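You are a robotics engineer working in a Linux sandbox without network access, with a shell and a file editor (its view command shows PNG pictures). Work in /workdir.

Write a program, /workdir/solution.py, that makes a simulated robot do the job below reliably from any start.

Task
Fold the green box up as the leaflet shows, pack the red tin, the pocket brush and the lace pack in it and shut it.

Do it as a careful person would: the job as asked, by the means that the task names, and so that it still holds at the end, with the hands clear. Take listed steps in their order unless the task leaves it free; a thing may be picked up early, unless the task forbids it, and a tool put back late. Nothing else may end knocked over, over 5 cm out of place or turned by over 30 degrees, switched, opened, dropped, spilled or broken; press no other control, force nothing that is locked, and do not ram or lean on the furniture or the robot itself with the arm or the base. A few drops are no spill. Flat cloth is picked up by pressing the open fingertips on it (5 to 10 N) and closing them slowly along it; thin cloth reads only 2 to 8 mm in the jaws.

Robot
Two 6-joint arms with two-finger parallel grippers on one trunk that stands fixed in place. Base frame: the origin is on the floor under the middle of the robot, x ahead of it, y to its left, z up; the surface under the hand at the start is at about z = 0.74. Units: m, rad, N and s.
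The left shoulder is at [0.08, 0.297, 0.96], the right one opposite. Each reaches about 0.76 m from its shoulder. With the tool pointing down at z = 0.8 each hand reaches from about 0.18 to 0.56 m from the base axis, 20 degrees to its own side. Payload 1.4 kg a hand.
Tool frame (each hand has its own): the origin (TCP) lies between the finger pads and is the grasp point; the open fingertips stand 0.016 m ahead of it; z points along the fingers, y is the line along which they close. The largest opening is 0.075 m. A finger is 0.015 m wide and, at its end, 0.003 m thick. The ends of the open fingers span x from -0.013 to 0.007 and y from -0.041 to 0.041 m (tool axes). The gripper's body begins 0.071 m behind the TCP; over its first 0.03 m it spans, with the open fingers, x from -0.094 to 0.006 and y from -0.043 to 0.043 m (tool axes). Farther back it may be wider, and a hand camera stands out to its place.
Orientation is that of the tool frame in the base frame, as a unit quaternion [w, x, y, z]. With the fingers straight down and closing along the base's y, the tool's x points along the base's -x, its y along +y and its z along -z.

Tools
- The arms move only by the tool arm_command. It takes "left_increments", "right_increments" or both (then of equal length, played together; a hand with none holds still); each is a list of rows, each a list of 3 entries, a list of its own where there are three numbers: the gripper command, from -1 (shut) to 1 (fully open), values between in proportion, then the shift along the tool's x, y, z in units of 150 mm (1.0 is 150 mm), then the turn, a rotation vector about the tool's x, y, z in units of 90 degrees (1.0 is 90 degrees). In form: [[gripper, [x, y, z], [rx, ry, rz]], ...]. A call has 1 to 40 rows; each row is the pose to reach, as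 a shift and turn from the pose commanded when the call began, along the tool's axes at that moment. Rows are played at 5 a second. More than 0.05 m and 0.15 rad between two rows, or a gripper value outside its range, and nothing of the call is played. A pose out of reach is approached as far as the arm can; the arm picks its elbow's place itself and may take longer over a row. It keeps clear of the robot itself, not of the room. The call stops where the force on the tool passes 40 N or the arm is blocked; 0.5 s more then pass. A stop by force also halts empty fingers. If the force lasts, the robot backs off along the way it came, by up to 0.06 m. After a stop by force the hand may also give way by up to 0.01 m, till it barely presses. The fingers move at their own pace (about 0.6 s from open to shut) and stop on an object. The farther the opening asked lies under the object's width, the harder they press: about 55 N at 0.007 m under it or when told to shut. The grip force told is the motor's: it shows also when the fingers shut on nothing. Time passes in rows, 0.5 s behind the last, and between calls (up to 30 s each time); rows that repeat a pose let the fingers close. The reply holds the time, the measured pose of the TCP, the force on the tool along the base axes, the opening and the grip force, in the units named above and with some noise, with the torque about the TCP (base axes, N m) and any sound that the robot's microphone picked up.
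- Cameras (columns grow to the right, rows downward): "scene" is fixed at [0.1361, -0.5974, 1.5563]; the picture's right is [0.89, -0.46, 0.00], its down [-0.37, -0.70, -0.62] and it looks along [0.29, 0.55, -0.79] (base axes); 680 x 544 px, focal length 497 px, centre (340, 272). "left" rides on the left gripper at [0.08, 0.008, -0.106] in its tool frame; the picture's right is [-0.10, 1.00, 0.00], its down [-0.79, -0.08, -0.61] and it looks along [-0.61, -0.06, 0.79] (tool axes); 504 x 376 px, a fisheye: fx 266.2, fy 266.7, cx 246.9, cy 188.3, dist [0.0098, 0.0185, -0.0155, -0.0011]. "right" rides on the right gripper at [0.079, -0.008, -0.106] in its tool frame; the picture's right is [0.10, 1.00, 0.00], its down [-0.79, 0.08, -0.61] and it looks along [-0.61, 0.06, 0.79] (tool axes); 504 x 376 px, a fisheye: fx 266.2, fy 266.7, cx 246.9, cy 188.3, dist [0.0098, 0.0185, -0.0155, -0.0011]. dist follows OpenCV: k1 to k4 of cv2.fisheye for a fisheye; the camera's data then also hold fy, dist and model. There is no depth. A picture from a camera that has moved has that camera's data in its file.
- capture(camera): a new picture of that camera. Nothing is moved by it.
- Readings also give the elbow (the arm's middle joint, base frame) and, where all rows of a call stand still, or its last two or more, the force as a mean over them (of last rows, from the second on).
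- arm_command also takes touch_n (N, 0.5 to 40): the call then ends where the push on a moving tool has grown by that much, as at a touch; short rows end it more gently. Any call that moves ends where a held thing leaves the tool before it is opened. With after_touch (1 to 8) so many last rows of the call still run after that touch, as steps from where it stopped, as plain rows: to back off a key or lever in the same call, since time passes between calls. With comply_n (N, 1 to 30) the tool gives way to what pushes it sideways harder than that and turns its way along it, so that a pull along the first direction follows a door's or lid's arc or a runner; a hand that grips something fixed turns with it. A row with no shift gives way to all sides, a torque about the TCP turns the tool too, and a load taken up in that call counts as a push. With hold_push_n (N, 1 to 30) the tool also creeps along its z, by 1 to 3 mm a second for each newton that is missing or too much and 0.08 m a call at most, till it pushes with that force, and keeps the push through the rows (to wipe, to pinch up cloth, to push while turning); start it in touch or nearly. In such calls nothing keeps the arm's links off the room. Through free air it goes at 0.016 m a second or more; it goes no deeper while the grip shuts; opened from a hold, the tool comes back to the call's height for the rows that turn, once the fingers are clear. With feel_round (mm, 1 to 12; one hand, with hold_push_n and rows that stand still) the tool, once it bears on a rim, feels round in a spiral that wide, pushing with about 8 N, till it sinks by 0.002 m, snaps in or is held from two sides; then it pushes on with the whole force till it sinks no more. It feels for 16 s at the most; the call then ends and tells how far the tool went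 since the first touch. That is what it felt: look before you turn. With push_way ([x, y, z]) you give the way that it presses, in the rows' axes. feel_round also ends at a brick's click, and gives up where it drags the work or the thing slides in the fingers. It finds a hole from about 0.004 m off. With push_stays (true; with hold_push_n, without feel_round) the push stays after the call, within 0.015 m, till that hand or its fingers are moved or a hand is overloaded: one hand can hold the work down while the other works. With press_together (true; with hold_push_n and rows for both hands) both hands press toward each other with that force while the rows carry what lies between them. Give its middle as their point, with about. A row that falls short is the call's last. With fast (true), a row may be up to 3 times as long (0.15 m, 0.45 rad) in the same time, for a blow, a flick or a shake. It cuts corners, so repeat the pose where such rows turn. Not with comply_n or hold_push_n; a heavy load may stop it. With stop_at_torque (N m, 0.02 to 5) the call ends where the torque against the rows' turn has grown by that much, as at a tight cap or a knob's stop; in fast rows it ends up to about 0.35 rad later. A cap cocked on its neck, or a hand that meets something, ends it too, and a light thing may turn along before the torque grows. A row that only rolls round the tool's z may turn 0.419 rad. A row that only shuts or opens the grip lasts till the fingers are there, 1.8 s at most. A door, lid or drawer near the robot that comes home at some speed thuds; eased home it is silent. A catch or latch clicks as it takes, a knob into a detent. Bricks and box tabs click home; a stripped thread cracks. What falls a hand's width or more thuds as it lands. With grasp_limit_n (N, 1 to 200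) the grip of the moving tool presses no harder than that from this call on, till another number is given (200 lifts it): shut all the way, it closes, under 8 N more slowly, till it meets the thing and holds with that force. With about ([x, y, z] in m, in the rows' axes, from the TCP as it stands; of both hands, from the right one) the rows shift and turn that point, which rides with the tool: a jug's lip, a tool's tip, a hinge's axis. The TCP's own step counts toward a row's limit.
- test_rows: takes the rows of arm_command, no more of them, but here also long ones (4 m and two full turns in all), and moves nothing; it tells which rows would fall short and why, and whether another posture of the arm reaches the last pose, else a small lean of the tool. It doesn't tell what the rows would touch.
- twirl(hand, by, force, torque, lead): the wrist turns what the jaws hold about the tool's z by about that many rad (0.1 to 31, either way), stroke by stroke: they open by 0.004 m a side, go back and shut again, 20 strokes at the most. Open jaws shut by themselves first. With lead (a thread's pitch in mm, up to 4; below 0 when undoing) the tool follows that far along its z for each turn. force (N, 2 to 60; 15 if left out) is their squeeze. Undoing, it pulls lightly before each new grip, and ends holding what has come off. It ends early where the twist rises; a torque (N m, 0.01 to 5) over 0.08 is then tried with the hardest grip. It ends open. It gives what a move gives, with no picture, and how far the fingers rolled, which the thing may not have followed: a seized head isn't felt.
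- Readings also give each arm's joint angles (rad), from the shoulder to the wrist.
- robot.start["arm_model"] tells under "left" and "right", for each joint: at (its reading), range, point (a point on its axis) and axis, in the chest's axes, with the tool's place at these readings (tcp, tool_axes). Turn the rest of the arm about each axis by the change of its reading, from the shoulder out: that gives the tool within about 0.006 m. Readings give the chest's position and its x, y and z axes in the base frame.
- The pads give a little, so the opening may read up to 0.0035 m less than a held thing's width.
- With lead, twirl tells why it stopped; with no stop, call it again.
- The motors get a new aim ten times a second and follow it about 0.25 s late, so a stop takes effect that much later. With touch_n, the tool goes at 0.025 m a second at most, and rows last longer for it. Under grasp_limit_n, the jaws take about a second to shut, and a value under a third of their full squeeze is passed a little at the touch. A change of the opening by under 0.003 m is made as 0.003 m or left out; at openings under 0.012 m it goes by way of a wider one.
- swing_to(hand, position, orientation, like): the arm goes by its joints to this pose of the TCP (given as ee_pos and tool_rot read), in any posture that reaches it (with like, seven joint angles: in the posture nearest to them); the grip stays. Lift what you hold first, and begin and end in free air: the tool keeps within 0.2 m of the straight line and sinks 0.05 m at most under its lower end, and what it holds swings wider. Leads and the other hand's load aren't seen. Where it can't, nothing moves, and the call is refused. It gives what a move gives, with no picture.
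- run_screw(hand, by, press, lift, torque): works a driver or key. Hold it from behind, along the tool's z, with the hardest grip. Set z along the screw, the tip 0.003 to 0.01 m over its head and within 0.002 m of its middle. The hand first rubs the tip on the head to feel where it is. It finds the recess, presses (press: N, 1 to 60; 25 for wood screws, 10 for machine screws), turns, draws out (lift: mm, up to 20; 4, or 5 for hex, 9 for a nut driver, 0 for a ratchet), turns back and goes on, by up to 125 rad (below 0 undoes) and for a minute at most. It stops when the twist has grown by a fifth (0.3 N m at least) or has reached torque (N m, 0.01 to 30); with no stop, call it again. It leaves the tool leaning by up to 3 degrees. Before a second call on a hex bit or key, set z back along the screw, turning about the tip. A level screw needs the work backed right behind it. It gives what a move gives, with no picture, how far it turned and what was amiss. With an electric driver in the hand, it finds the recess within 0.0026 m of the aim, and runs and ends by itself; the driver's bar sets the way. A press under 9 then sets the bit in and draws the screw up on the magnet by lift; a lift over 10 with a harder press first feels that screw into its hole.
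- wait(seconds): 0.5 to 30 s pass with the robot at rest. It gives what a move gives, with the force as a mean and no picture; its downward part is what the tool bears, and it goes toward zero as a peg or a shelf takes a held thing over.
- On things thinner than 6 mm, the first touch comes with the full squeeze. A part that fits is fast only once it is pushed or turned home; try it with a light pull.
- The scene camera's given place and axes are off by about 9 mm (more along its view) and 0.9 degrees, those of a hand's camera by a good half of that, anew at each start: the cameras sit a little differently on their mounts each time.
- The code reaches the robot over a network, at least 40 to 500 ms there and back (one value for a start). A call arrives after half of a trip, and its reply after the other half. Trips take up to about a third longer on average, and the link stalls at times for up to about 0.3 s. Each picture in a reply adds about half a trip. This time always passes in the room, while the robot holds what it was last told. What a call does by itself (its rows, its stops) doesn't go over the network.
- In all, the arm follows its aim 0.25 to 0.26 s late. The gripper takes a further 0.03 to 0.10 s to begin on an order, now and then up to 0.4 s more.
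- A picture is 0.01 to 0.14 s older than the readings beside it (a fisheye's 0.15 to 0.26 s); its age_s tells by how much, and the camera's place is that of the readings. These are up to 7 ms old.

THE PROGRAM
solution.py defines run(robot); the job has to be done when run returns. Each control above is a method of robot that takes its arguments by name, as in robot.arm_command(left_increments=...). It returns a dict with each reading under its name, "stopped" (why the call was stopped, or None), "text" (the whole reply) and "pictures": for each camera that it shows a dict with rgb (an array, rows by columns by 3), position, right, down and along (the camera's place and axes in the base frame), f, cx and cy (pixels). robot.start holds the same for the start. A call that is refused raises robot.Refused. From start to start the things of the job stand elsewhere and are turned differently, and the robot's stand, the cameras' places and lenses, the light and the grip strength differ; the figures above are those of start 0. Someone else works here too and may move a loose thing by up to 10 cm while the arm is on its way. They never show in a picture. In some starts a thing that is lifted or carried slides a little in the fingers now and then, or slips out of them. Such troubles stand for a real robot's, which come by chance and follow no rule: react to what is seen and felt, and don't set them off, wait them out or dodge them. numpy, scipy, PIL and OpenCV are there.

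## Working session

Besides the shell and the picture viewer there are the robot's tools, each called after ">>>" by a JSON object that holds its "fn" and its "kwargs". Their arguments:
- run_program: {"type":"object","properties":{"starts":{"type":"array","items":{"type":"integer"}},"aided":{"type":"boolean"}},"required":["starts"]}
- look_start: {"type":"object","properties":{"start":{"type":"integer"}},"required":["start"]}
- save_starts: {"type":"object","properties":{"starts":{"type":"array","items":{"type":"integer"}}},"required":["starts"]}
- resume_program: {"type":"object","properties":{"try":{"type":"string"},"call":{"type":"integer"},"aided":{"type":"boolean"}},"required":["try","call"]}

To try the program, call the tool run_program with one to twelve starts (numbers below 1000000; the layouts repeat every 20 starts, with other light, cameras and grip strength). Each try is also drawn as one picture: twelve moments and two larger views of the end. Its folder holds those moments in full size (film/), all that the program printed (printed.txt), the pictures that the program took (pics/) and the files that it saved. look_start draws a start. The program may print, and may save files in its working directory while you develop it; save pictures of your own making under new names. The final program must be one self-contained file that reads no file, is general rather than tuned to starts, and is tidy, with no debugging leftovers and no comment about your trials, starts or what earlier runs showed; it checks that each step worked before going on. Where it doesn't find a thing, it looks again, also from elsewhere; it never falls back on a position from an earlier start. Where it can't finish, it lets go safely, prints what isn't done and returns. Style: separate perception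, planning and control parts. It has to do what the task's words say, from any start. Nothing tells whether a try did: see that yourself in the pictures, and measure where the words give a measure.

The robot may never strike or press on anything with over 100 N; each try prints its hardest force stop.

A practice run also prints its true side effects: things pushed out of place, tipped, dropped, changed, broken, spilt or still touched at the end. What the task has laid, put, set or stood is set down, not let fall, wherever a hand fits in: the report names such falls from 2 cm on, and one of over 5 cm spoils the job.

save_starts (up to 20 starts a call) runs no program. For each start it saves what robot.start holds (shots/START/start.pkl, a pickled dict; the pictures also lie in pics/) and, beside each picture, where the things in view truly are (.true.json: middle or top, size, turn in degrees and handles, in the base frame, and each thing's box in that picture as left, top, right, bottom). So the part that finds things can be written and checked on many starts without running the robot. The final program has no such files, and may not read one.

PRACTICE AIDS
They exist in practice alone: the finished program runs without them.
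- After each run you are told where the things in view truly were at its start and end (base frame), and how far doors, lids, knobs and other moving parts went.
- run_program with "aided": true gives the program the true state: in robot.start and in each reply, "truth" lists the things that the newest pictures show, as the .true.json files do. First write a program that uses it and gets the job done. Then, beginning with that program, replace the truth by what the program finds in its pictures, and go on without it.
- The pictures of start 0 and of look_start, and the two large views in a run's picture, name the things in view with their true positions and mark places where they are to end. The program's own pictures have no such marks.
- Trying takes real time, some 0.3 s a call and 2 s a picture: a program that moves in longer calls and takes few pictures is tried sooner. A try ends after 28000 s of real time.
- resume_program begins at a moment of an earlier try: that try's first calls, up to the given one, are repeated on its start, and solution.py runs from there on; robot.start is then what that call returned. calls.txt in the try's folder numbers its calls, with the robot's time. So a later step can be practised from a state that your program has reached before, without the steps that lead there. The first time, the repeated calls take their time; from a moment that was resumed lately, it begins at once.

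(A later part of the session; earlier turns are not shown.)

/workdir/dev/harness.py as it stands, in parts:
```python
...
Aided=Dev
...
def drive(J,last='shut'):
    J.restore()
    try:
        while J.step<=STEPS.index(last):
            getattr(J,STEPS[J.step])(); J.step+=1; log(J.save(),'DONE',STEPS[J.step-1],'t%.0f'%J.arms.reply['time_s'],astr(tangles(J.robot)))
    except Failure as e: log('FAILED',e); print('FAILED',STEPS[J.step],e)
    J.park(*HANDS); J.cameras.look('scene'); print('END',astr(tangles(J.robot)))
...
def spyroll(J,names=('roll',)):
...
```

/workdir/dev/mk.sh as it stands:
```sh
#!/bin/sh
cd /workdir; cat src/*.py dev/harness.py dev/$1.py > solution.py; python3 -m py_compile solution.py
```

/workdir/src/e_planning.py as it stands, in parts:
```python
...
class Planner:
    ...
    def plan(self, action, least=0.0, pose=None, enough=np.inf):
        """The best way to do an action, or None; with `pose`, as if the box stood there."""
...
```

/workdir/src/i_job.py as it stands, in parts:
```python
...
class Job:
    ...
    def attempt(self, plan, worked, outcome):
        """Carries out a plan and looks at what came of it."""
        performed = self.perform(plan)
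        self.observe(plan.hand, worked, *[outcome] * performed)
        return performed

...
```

View /tmp/m.png

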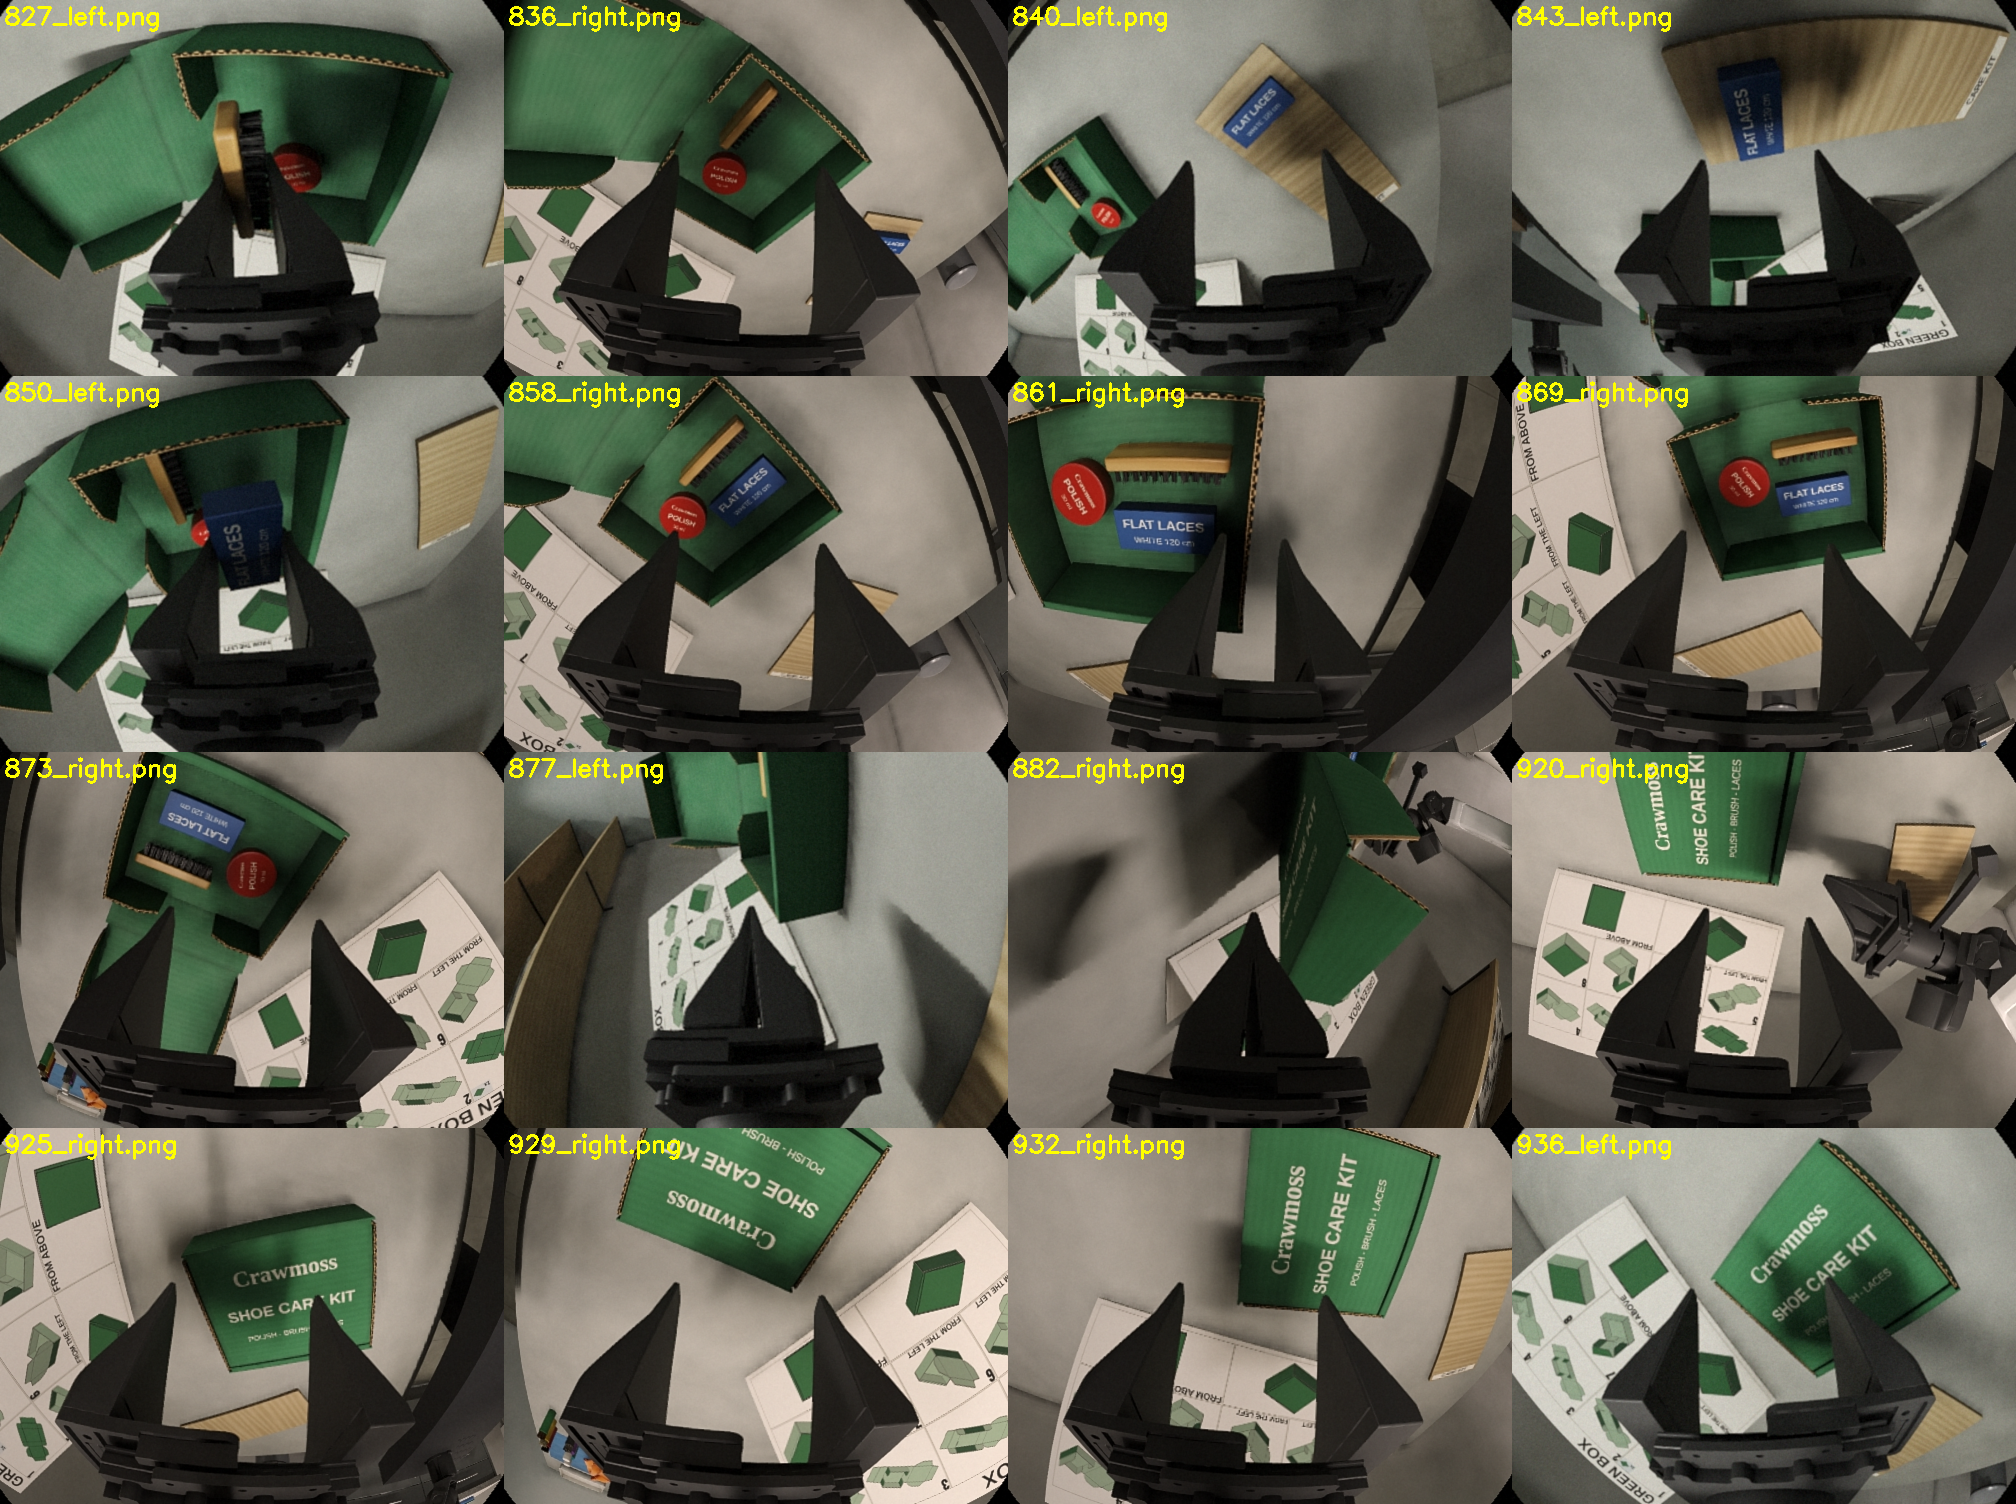

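```bash
cd /workdir && python3 - <<'E'
import glob,os,cv2,numpy as np
fs=sorted(glob.glob('/workdir/runs/118_start242/pics/*.png'),key=lambda f:int(os.path.basename(f).split('_')[0]))
fs=[f for f in fs if 'scene' not in f][-27:-15]
ims=[]
for f in fs:
    i=cv2.imread(f); cv2.putText(i,os.path.basename(f),(4,24),0,.8,(0,255,255),2); ims.append(i)
cv2.imwrite('/tmp/m.png',np.vstack([np.hstack(ims[i:i+4]) for i in range(0,12,4)]))
E
sed -n 335,346p src/f_folds.py; sed -n 165,203p src/i_job.py
```

```text
            Stroke([down, down.pushing(-UP * force), down.pushing(drag - UP * force)], 6, hold, within=28),
            Stroke([down] + approach[::-1], 15)]


def grip_on(item, R):
    """The tool pose whose pads lie over the middle of an item, the fingertips just clear of what it rests on."""
    pad, half = np.array([-3, 0, 8]) * MM, item.half[1]
    lowest = min((R @ (np.array([x * MM, y, TIP_AHEAD]) - pad))[2] for x in TIP_CORNERS for y in (-half, half))
    return Pose(item.pose.p + UP * (2.5 * MM - item.half[2] - lowest) - R @ pad, R)


def pick(item, R, slack):
        far = Fit(views, self.box, 0.008, loose, (22, 16, 12, 8, 5, 3))
        fit = far if far.share > max(0.8, near.share + 0.15) else near
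        shift, limit = fit.box.pose @ self.box.pose.inverse(), 14 if fit.share > 0.8 else 7.5
        if fit.matched > 0.45 * fit.expected - 3 and tool.apart(shift @ tool, 0.05) < limit * MM:
            return shift
        checked, self.doubted = self.doubted.apart(self.box.pose) < 5 * MM, self.box.pose
        return Pose() if checked else None

    def find(self, name):
        """Looks for an item, first where it should be, and notes all the goods in sight."""
        slabs = self.planner.slabs
        spots = [slabs[name].pose.p if name in slabs else self.board.p, *np.linspace(self.box.pose.p, self.board.p, 3)]
        for aside, spot in [*itertools.product((0, 70, -70), spots), *itertools.product((0,), GOODS_SPOTS)]:
            for view in self.look_at(spot, aside):
                found = {each: find_item(view, each, spot, self.box, self.board) for each in GOODS}
                slabs.update({each: Slab(pose, GOODS[each]) for each, pose in found.items() if pose})
                if found[name]:
                    return
        raise Failure("the %s is nowhere to be seen" % name)

    def item_drift(self, hand, name):
        """The shift from an item's model to the item as a hand sees it from close by, or None if it is gone."""
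        model = self.planner.slabs[name].pose
        seen = find_item(self.cameras.look(hand), name, model.p, self.box, self.board, model)
        if seen is None:
            return None
        shortfall = self.arms.pose(hand).R[:, 2] * [1, 1, 0] * SLANT_SHORTFALL
        seen = Pose(seen.p + shortfall, turn(UP, wrap(2 * (seen.yaw() - model.yaw())) / 2) @ model.R)
        self.planner.slabs[name] = Slab(seen, GOODS[name])
        return seen @ model.inverse() if seen.apart(model, 0.04) < 25 * MM else None

    # ----- doing one step

    def approach(self, hand, strokes, margin=0.015):
        """Takes a hand to where some strokes begin and fits them to the box as seen from there; None if it is gone."""
        self.go(hand, strokes[0].ways[0], margin)
        shift = self.drift(hand)
        return shift and [stroke.moved(shift) for stroke in strokes]
```

View /tmp/m.png

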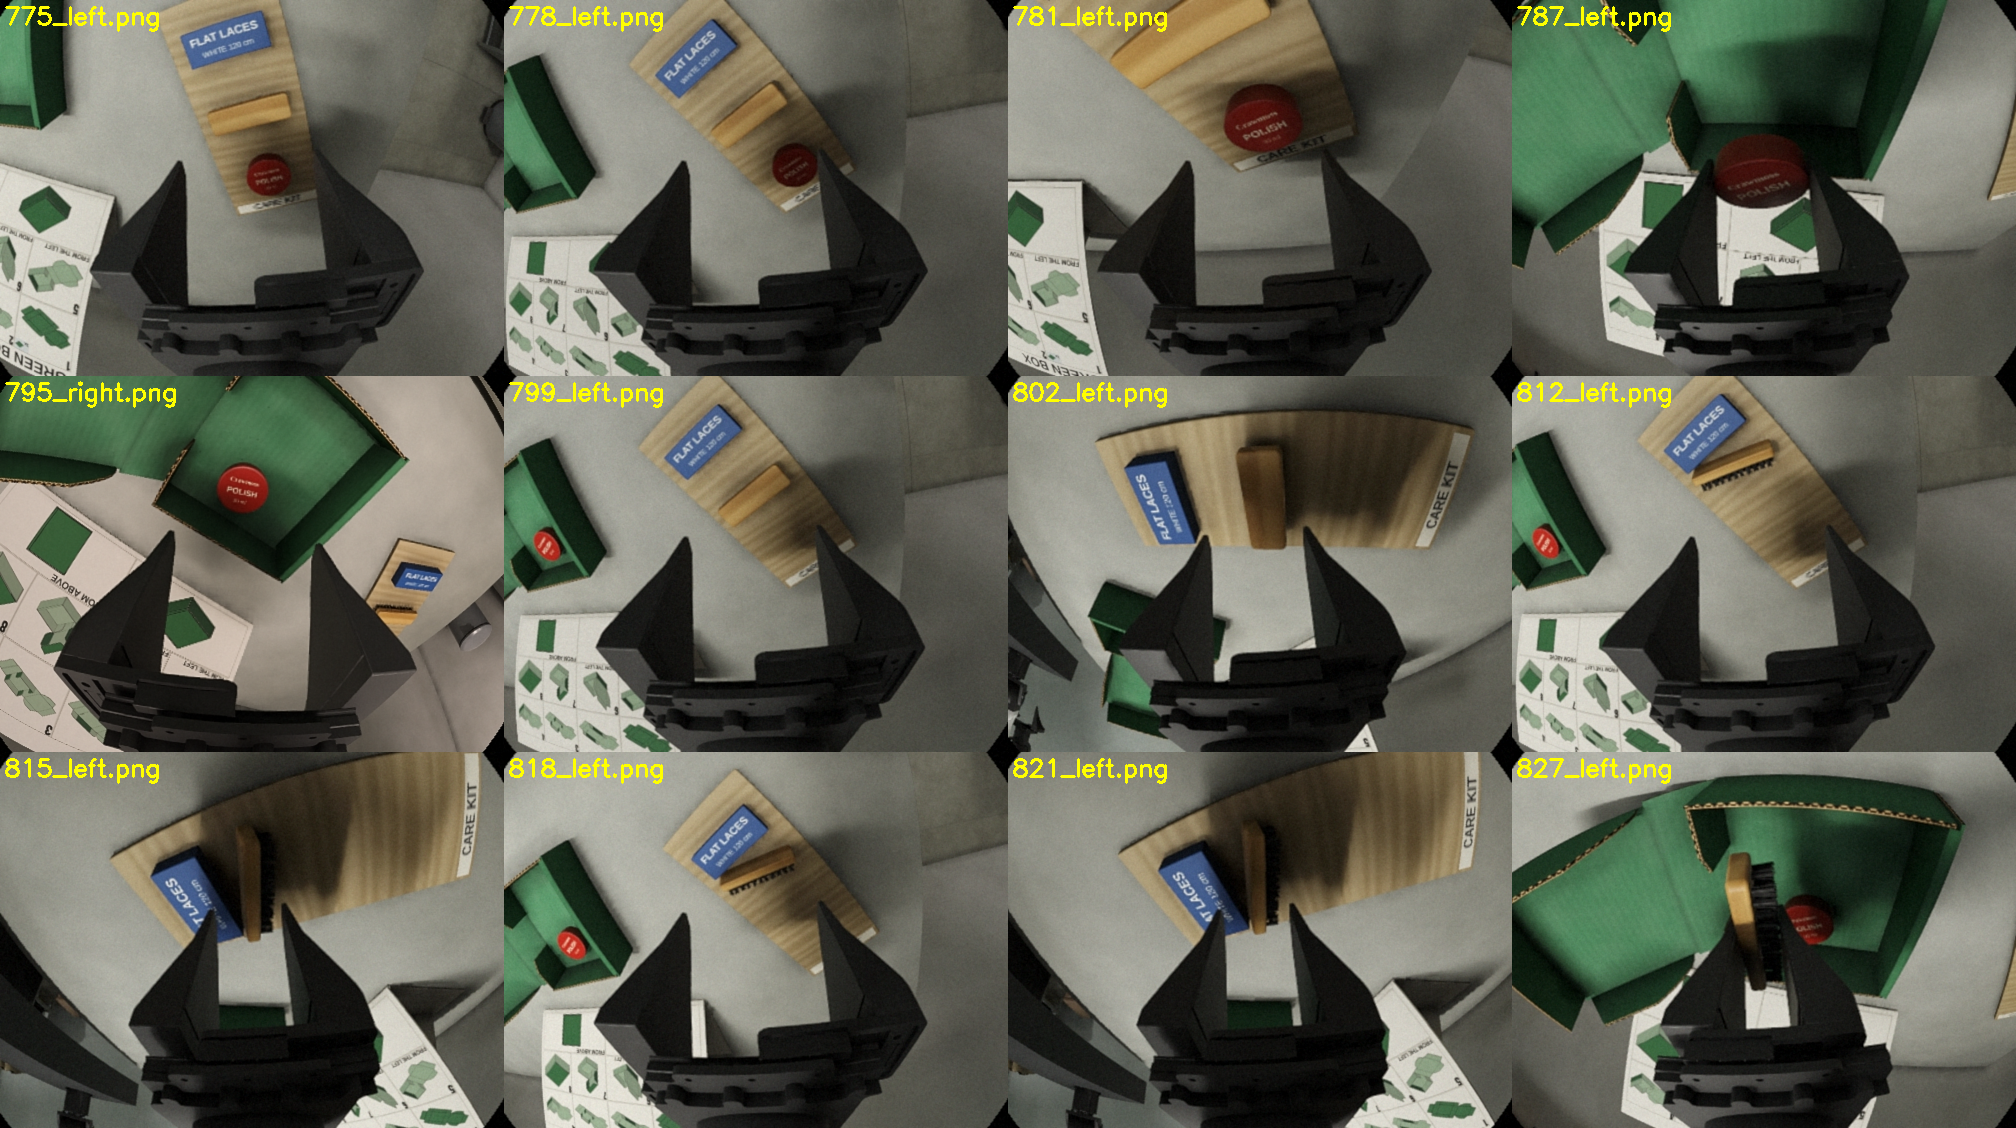

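```bash
cd /workdir && cat dev/x1.py; sed -n 1,133p dev/harness.py
```

```text
def run(robot): drive(Aided(robot))

import pickle, os, re, sys, time, glob
np.set_printoptions(precision=1,suppress=True,linewidth=200)
class Spy:
    """dev wrapper: prints unusual reply lines, collects truth"""
    def __init__(s,robot):
        s._r=robot; s.start=robot.start; s.Refused=robot.Refused; s.truth={}; s.n=0; s._note(robot.start)
    def _note(s,rep):
        for t in rep.get('truth') or []: s.truth[t['name']]=t
        s.fresh=[t['name'] for t in rep.get('truth') or []]
    def __getattr__(s,name):
        def f(**k):
            rep=getattr(s._r,name)(**k); s._note(rep); s.n+=1
            if name!='capture':
                for l in rep['text'].split('\n'):
                    if not re.match(r'(stops so far|left_|right_|chest|time_s|(left|right) joints allow)',l): log('  !',s.n,name,l[:200])
            return rep
        return f
Arms.force=lambda self,hand:np.array(self.reply.get(hand+'_mean force',self.reply[hand+'_contact_force']))
def log(*a):
    with open('log.txt','a') as f: print(*a,file=f)
def ckname(r): return '/workdir/ck/%.1f_%s.pkl'%(r['time_s'],'_'.join('%.3f'%v for v in r['left_ee_pos']+r['right_ee_pos']))
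def enc(o):
    if isinstance(o,Pose): return ('Pose',o.p,o.R)
    if isinstance(o,Box): return ('Box',enc(o.pose),o.angles)
    if isinstance(o,Slab): return ('Slab',enc(o.pose),o.half*2)
    if isinstance(o,dict): return {k:enc(v) for k,v in o.items()}
    if isinstance(o,list): return [enc(v) for v in o]
    return o
def dec(o):
    if isinstance(o,tuple) and isinstance(o[0],str) and o[0] in('Pose','Box','Slab'): return Pose(o[1],o[2]) if o[0]=='Pose' else {'Box':Box,'Slab':Slab}[o[0]](dec(o[1]),o[2])
    if isinstance(o,dict): return {k:dec(v) for k,v in o.items()}
    if isinstance(o,list): return [dec(v) for v in o]
    return o
def overlay(view,box,name=None):
    im=np.ascontiguousarray(view.rgb[...,::-1]).copy(); im=cv2.resize(im,None,fx=1.5,fy=1.5)
    im[cv2.resize(view.blocked,None,fx=1.5,fy=1.5)>.5,0]|=64
    for n,f in box.frames().items():
        P=f(EDGES[n][0]); uv=view.project(P); d=np.linalg.norm(P-view.pose.p,axis=1); vis=cast(box.frames(),view.pose.p,(P-view.pose.p)/d[:,None])[0]>d-.005
        for u,v in zip(uv,vis):
            if v and abs(u).max()<2000: cv2.circle(im,(int((u[0]*1.5+.25)*16),int((u[1]*1.5+.25)*16)),16,(0,0,255),-1,shift=4)
    if name: cv2.imwrite(name,im)
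    return im
NAMES={'front':'front wall','rim':'wall top','inner':'inner wall','back':'back wall','lid':'lid','flap':'lid flap'}
for _s,_n in((1,'right'),(-1,'left')): NAMES|={('side',_s):_n+' side',('front ear',_s):_n+' front ear',('back ear',_s):_n+' back ear',('wing',_s):_n+' lid wing'}
def tangles(robot):
    out={k:robot.truth['green box '+n]['now'] for k,n in NAMES.items() if 'green box '+n in robot.truth}
    for n,t in robot.truth.items():
        if 'flap' in n and 'now' in t: out['flap']=t['now']
    return out
def short(n): return n[:2] if isinstance(n,str) else ''.join(w[0] for w in n[0].split())+'+-'[n[1]<0]
def astr(a,ref=None): return ' '.join('%s%.0f'%(short(k),v) for k,v in a.items() if abs(v-(ref[k] if ref else 0))>1.5)
def pstr(p): return '(%.0f,%.0f,%.0f)'%(p.p[0]*1000,p.p[1]*1000,p.yaw()%360)
def encview(v): return {a:enc(b) if a!='blocked' else np.packbits(b>.5) for a,b in v.__dict__.items() if a in('name','given','pose','focal','centre','lens','doubt','read','blocked','tint')}|{'png':cv2.imencode('.png',v.rgb)[1]}
def decview(d):
    v=View.__new__(View); v.__dict__.update(dec(d)); v.rgb=cv2.imdecode(d['png'],1); v.blocked=np.unpackbits(d['blocked']).reshape(v.rgb.shape[:2]).astype(np.float32); v.balance(v.tint)
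    v.block_slab(ROBOT_PLATE)
    return v
def load(f):
    d=pickle.load(open(f,'rb')); vs=d.pop('views'); return dec(d)|{'views':[decview(v) for v in vs]}
STEPS='survey raise_sides turn_ears roll_front crease_lid raise_back pack shut'.split()
class Dev(Job):
    """logging, checkpoints and dumps"""
    def __init__(s,robot):
        robot.start.setdefault('pictures',{}).setdefault('scene',{'position':[0,0,2]})
        s.robot=Spy(robot); super().__init__(s.robot); s.step=0; s.off=np.zeros(6); s.count=0; s.tag=''; look=s.cameras.look
        def spy(n): s.seen=look(n); return s.seen
        play=s.arms.play
        def pl(h,S):
            r=play(h,S)
            if r: log('  stopped',h,r[:40],s.arms.lag(h)*1000)
            return r
        s.arms.play=pl
        s.cameras.look=spy
    def save(s):
        A=s.arms; A.wait(.5)
        d=dict(cal={h:c.values for h,c in A.calibration.items()},cmd=enc(A.commanded),way={h:(enc(w.pose),w.opening,w.wrench) for h,w in A.way.items()},n=s.robot.n,truth=s.robot.truth,
               own=enc({k:v for k,v in s.__dict__.items() if k not in('robot','arms','cameras','planner','seen','perform')}),box=enc(s.box),slabs=enc(s.planner.slabs),tints=s.cameras.tints,scene=enc(s.cameras.scene),clicks=A.clicks)
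        pickle.dump(d,open(ckname(A.reply),'wb')); return s.robot.n
    def restore(s,f=None):
        A=s.arms
        if f is None:
            if s.robot.start['time_s']<1: return
            f=ckname(s.robot.start)
            if not os.path.exists(f):
                key=lambda n:np.array([float(v) for v in n[12:-4].split('_')]); f=min(glob.glob('/workdir/ck/*'),key=lambda n:np.abs((key(n)-key(f))*[.001,1,1,1,1,1,1]).sum()); print('nearest ck',f)
        d=pickle.load(open(f,'rb')); s.robot.n=d['n']; s.robot.truth=d['truth']; A.clicks=d['clicks']
        A.calibration={h:Calibration(h,v if len(v)==18 else np.r_[v[:10],0,0,v[10:]]) for h,v in d['cal'].items()}; A.commanded=dec(d['cmd']); A.way={h:Way(dec(w[0]),*w[1:]) for h,w in d['way'].items()}
        s.__dict__.update(dec(d['own'])); s.planner.set_box(dec(d['box'])); s.planner.slabs=dec(d['slabs']); s.cameras.tints=d['tints']; s.cameras.scene=dec(d['scene'])
    def dump(s,kind,views,**k):
        s.count+=1; pickle.dump(enc(dict(tag=s.tag,true=tangles(s.robot),truth=s.robot.truth,off=s.off,slabs=s.planner.slabs,board=s.board)|k)|dict(views=[encview(v) for v in views]),open('%s%03d.pkl'%(kind,s.count),'wb'))
    def true_pose(s):
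        tb=s.robot.truth['green box']; return Pose.planar(*tb['centre'][:2],.74,tb['yaw'])
    def map_table(s,views):
        if not s.cameras.scene: return super().map_table(views)
        if 'green box' in s.robot.truth: s.off=s.box.pose.minus(s.true_pose())
        s.dump('sur',views,box=s.box); super().map_table(views); L=s.planner.slabs.get('leaflet')
        log('survey',len(views),'box',pstr(s.box.pose),'off',s.off*[1e3,1e3,1e3,57,57,57],'board',s.board and pstr(s.board),'leaflet',L and pstr(L.pose@Pose((-.045,0,-.1275))))
    def perform(s,plan):
        a=plan.option.arguments; s.tag='%s %s r%.2f p%.2f#%d%s'%(plan.action.name,plan.hand[0],plan.rating,plan.option.penalty,plan.action.options.index(plan.option),' pin' if plan.pin else '')
        return super().perform(plan)
    def observe(s,hand,worked,*outcomes):
        old=s.box; t0=s.arms.reply['time_s']; LAST.clear()
        try: super().observe(hand,worked,*outcomes)
        finally:
            if LAST: s.dump('obs',LAST['views'],box=LAST['guesses'][0],prev=old,hinges=worked,fixed=s.locked,fit=LAST['fit'].box)
        d=(outcomes[0] if outcomes else old).pose.inverse()@s.box.pose; tb=s.robot.truth.get('green box',{}); tr=tangles(s.robot); F=LAST['fit']
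        err=' '.join('%s%.0f'%(short(k),tr[k]) for k in tr if abs(s.box.angles[k]-tr[k])>(2.5 if k==worked[0] else 6))
        log('%d t%.0f o%d %s: %s%s | v%d %.2f at %s d %s %.1f%s'%(s.save(),s.arms.reply['time_s'],s.count,s.tag,astr(s.box.angles,old.angles),err and ' TRUE '+err,len(LAST['views']),F.matched/F.expected,pstr(s.box.pose),np.round(d.p[:2]*1000).astype(int),d.yaw(),' TILT %s'%tb['tilt'] if tb.get('tilt',0)>1 else '')); s.tag=''
    def drift(s,hand):
        r=super().drift(hand); s.dump('app',[s.seen],box=s.box); T=s.arms.pose(hand); s.tag+=' ~%s'%('MOVED' if r is None else '%.0f'%(1000*T.apart(r@T,.05))); return r
    def find(s,name):
        try: super().find(name)
        finally: s.dump('goo',[s.seen],box=s.box)
        log(s.save(),'t%.0f o%d goods'%(s.arms.reply['time_s'],s.count),name,s.box.pose.inverse()(s.planner.slabs[name].pose.p)*1000,s.robot.truth.get(name,{}).get('tilt'))
    def item_drift(s,hand,name):
        p=s.planner.slabs[name].pose; r=super().item_drift(hand,name); s.dump('gap',[s.seen],box=s.box); log('  item drift',r and '%.0f'%(1000*p.apart(r@p,.04))); return r
    def transfer(s,name,taking,grip):
        log('  transfer',taking.action.name,taking.hand,'%.2f'%taking.worth,taking.option.arguments[-3:]); return super().transfer(name,taking,grip)
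Aided=Dev
LAST={}; _track=track
def track(views,guesses,*a):
    F=_track(views,guesses,*a); LAST.update(views=views,guesses=guesses,fit=F); return F
def drive(J,last='shut'):
    J.restore()
    try:
        while J.step<=STEPS.index(last):
            getattr(J,STEPS[J.step])(); J.step+=1; log(J.save(),'DONE',STEPS[J.step-1],'t%.0f'%J.arms.reply['time_s'],astr(tangles(J.robot)))
    except Failure as e: log('FAILED',e); print('FAILED',STEPS[J.step],e)
    J.park(*HANDS); J.cameras.look('scene'); print('END',astr(tangles(J.robot)))
def peek(J,tag,h,frame,names,cam='scene'):
    J.cameras.look(cam); A=J.arms; I=frame.inverse(); o=np.array(TIP)*MM; P=A.pose(h)(o); t=tangles(J.robot)
    print(f"{tag} tip={I(P)*1000} lag={I.R@(P-A.way[h].pose(o))*1000} F={I.R@A.force(h)} gap={A.gap(h)*1000:.1f} eff={I.R@A.effort[h]}",*['%s %.0f'%(short(n),t[n]) for n in names])
```

```bash
cd /workdir && cat > dev/x2.py <<'E'
def run(robot):
    J=Aided(robot); g=globals(); real=on_inner; attempt=J.attempt
    g['on_inner']=lambda stance,up,over,down,inset,lean,slack: real(stance,up,over*.45,down+over*.55,min(inset,18),lean,slack)
    def at(plan,*a):
        r=attempt(plan,*a)
        if plan.action.name=='roll' and r: g['on_inner']=real
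        return r
    J.attempt=at; spyroll(J,('reroll',)); drive(J,'crease_lid')
E
sh dev/mk.sh x2
```

```text
(no output)
```

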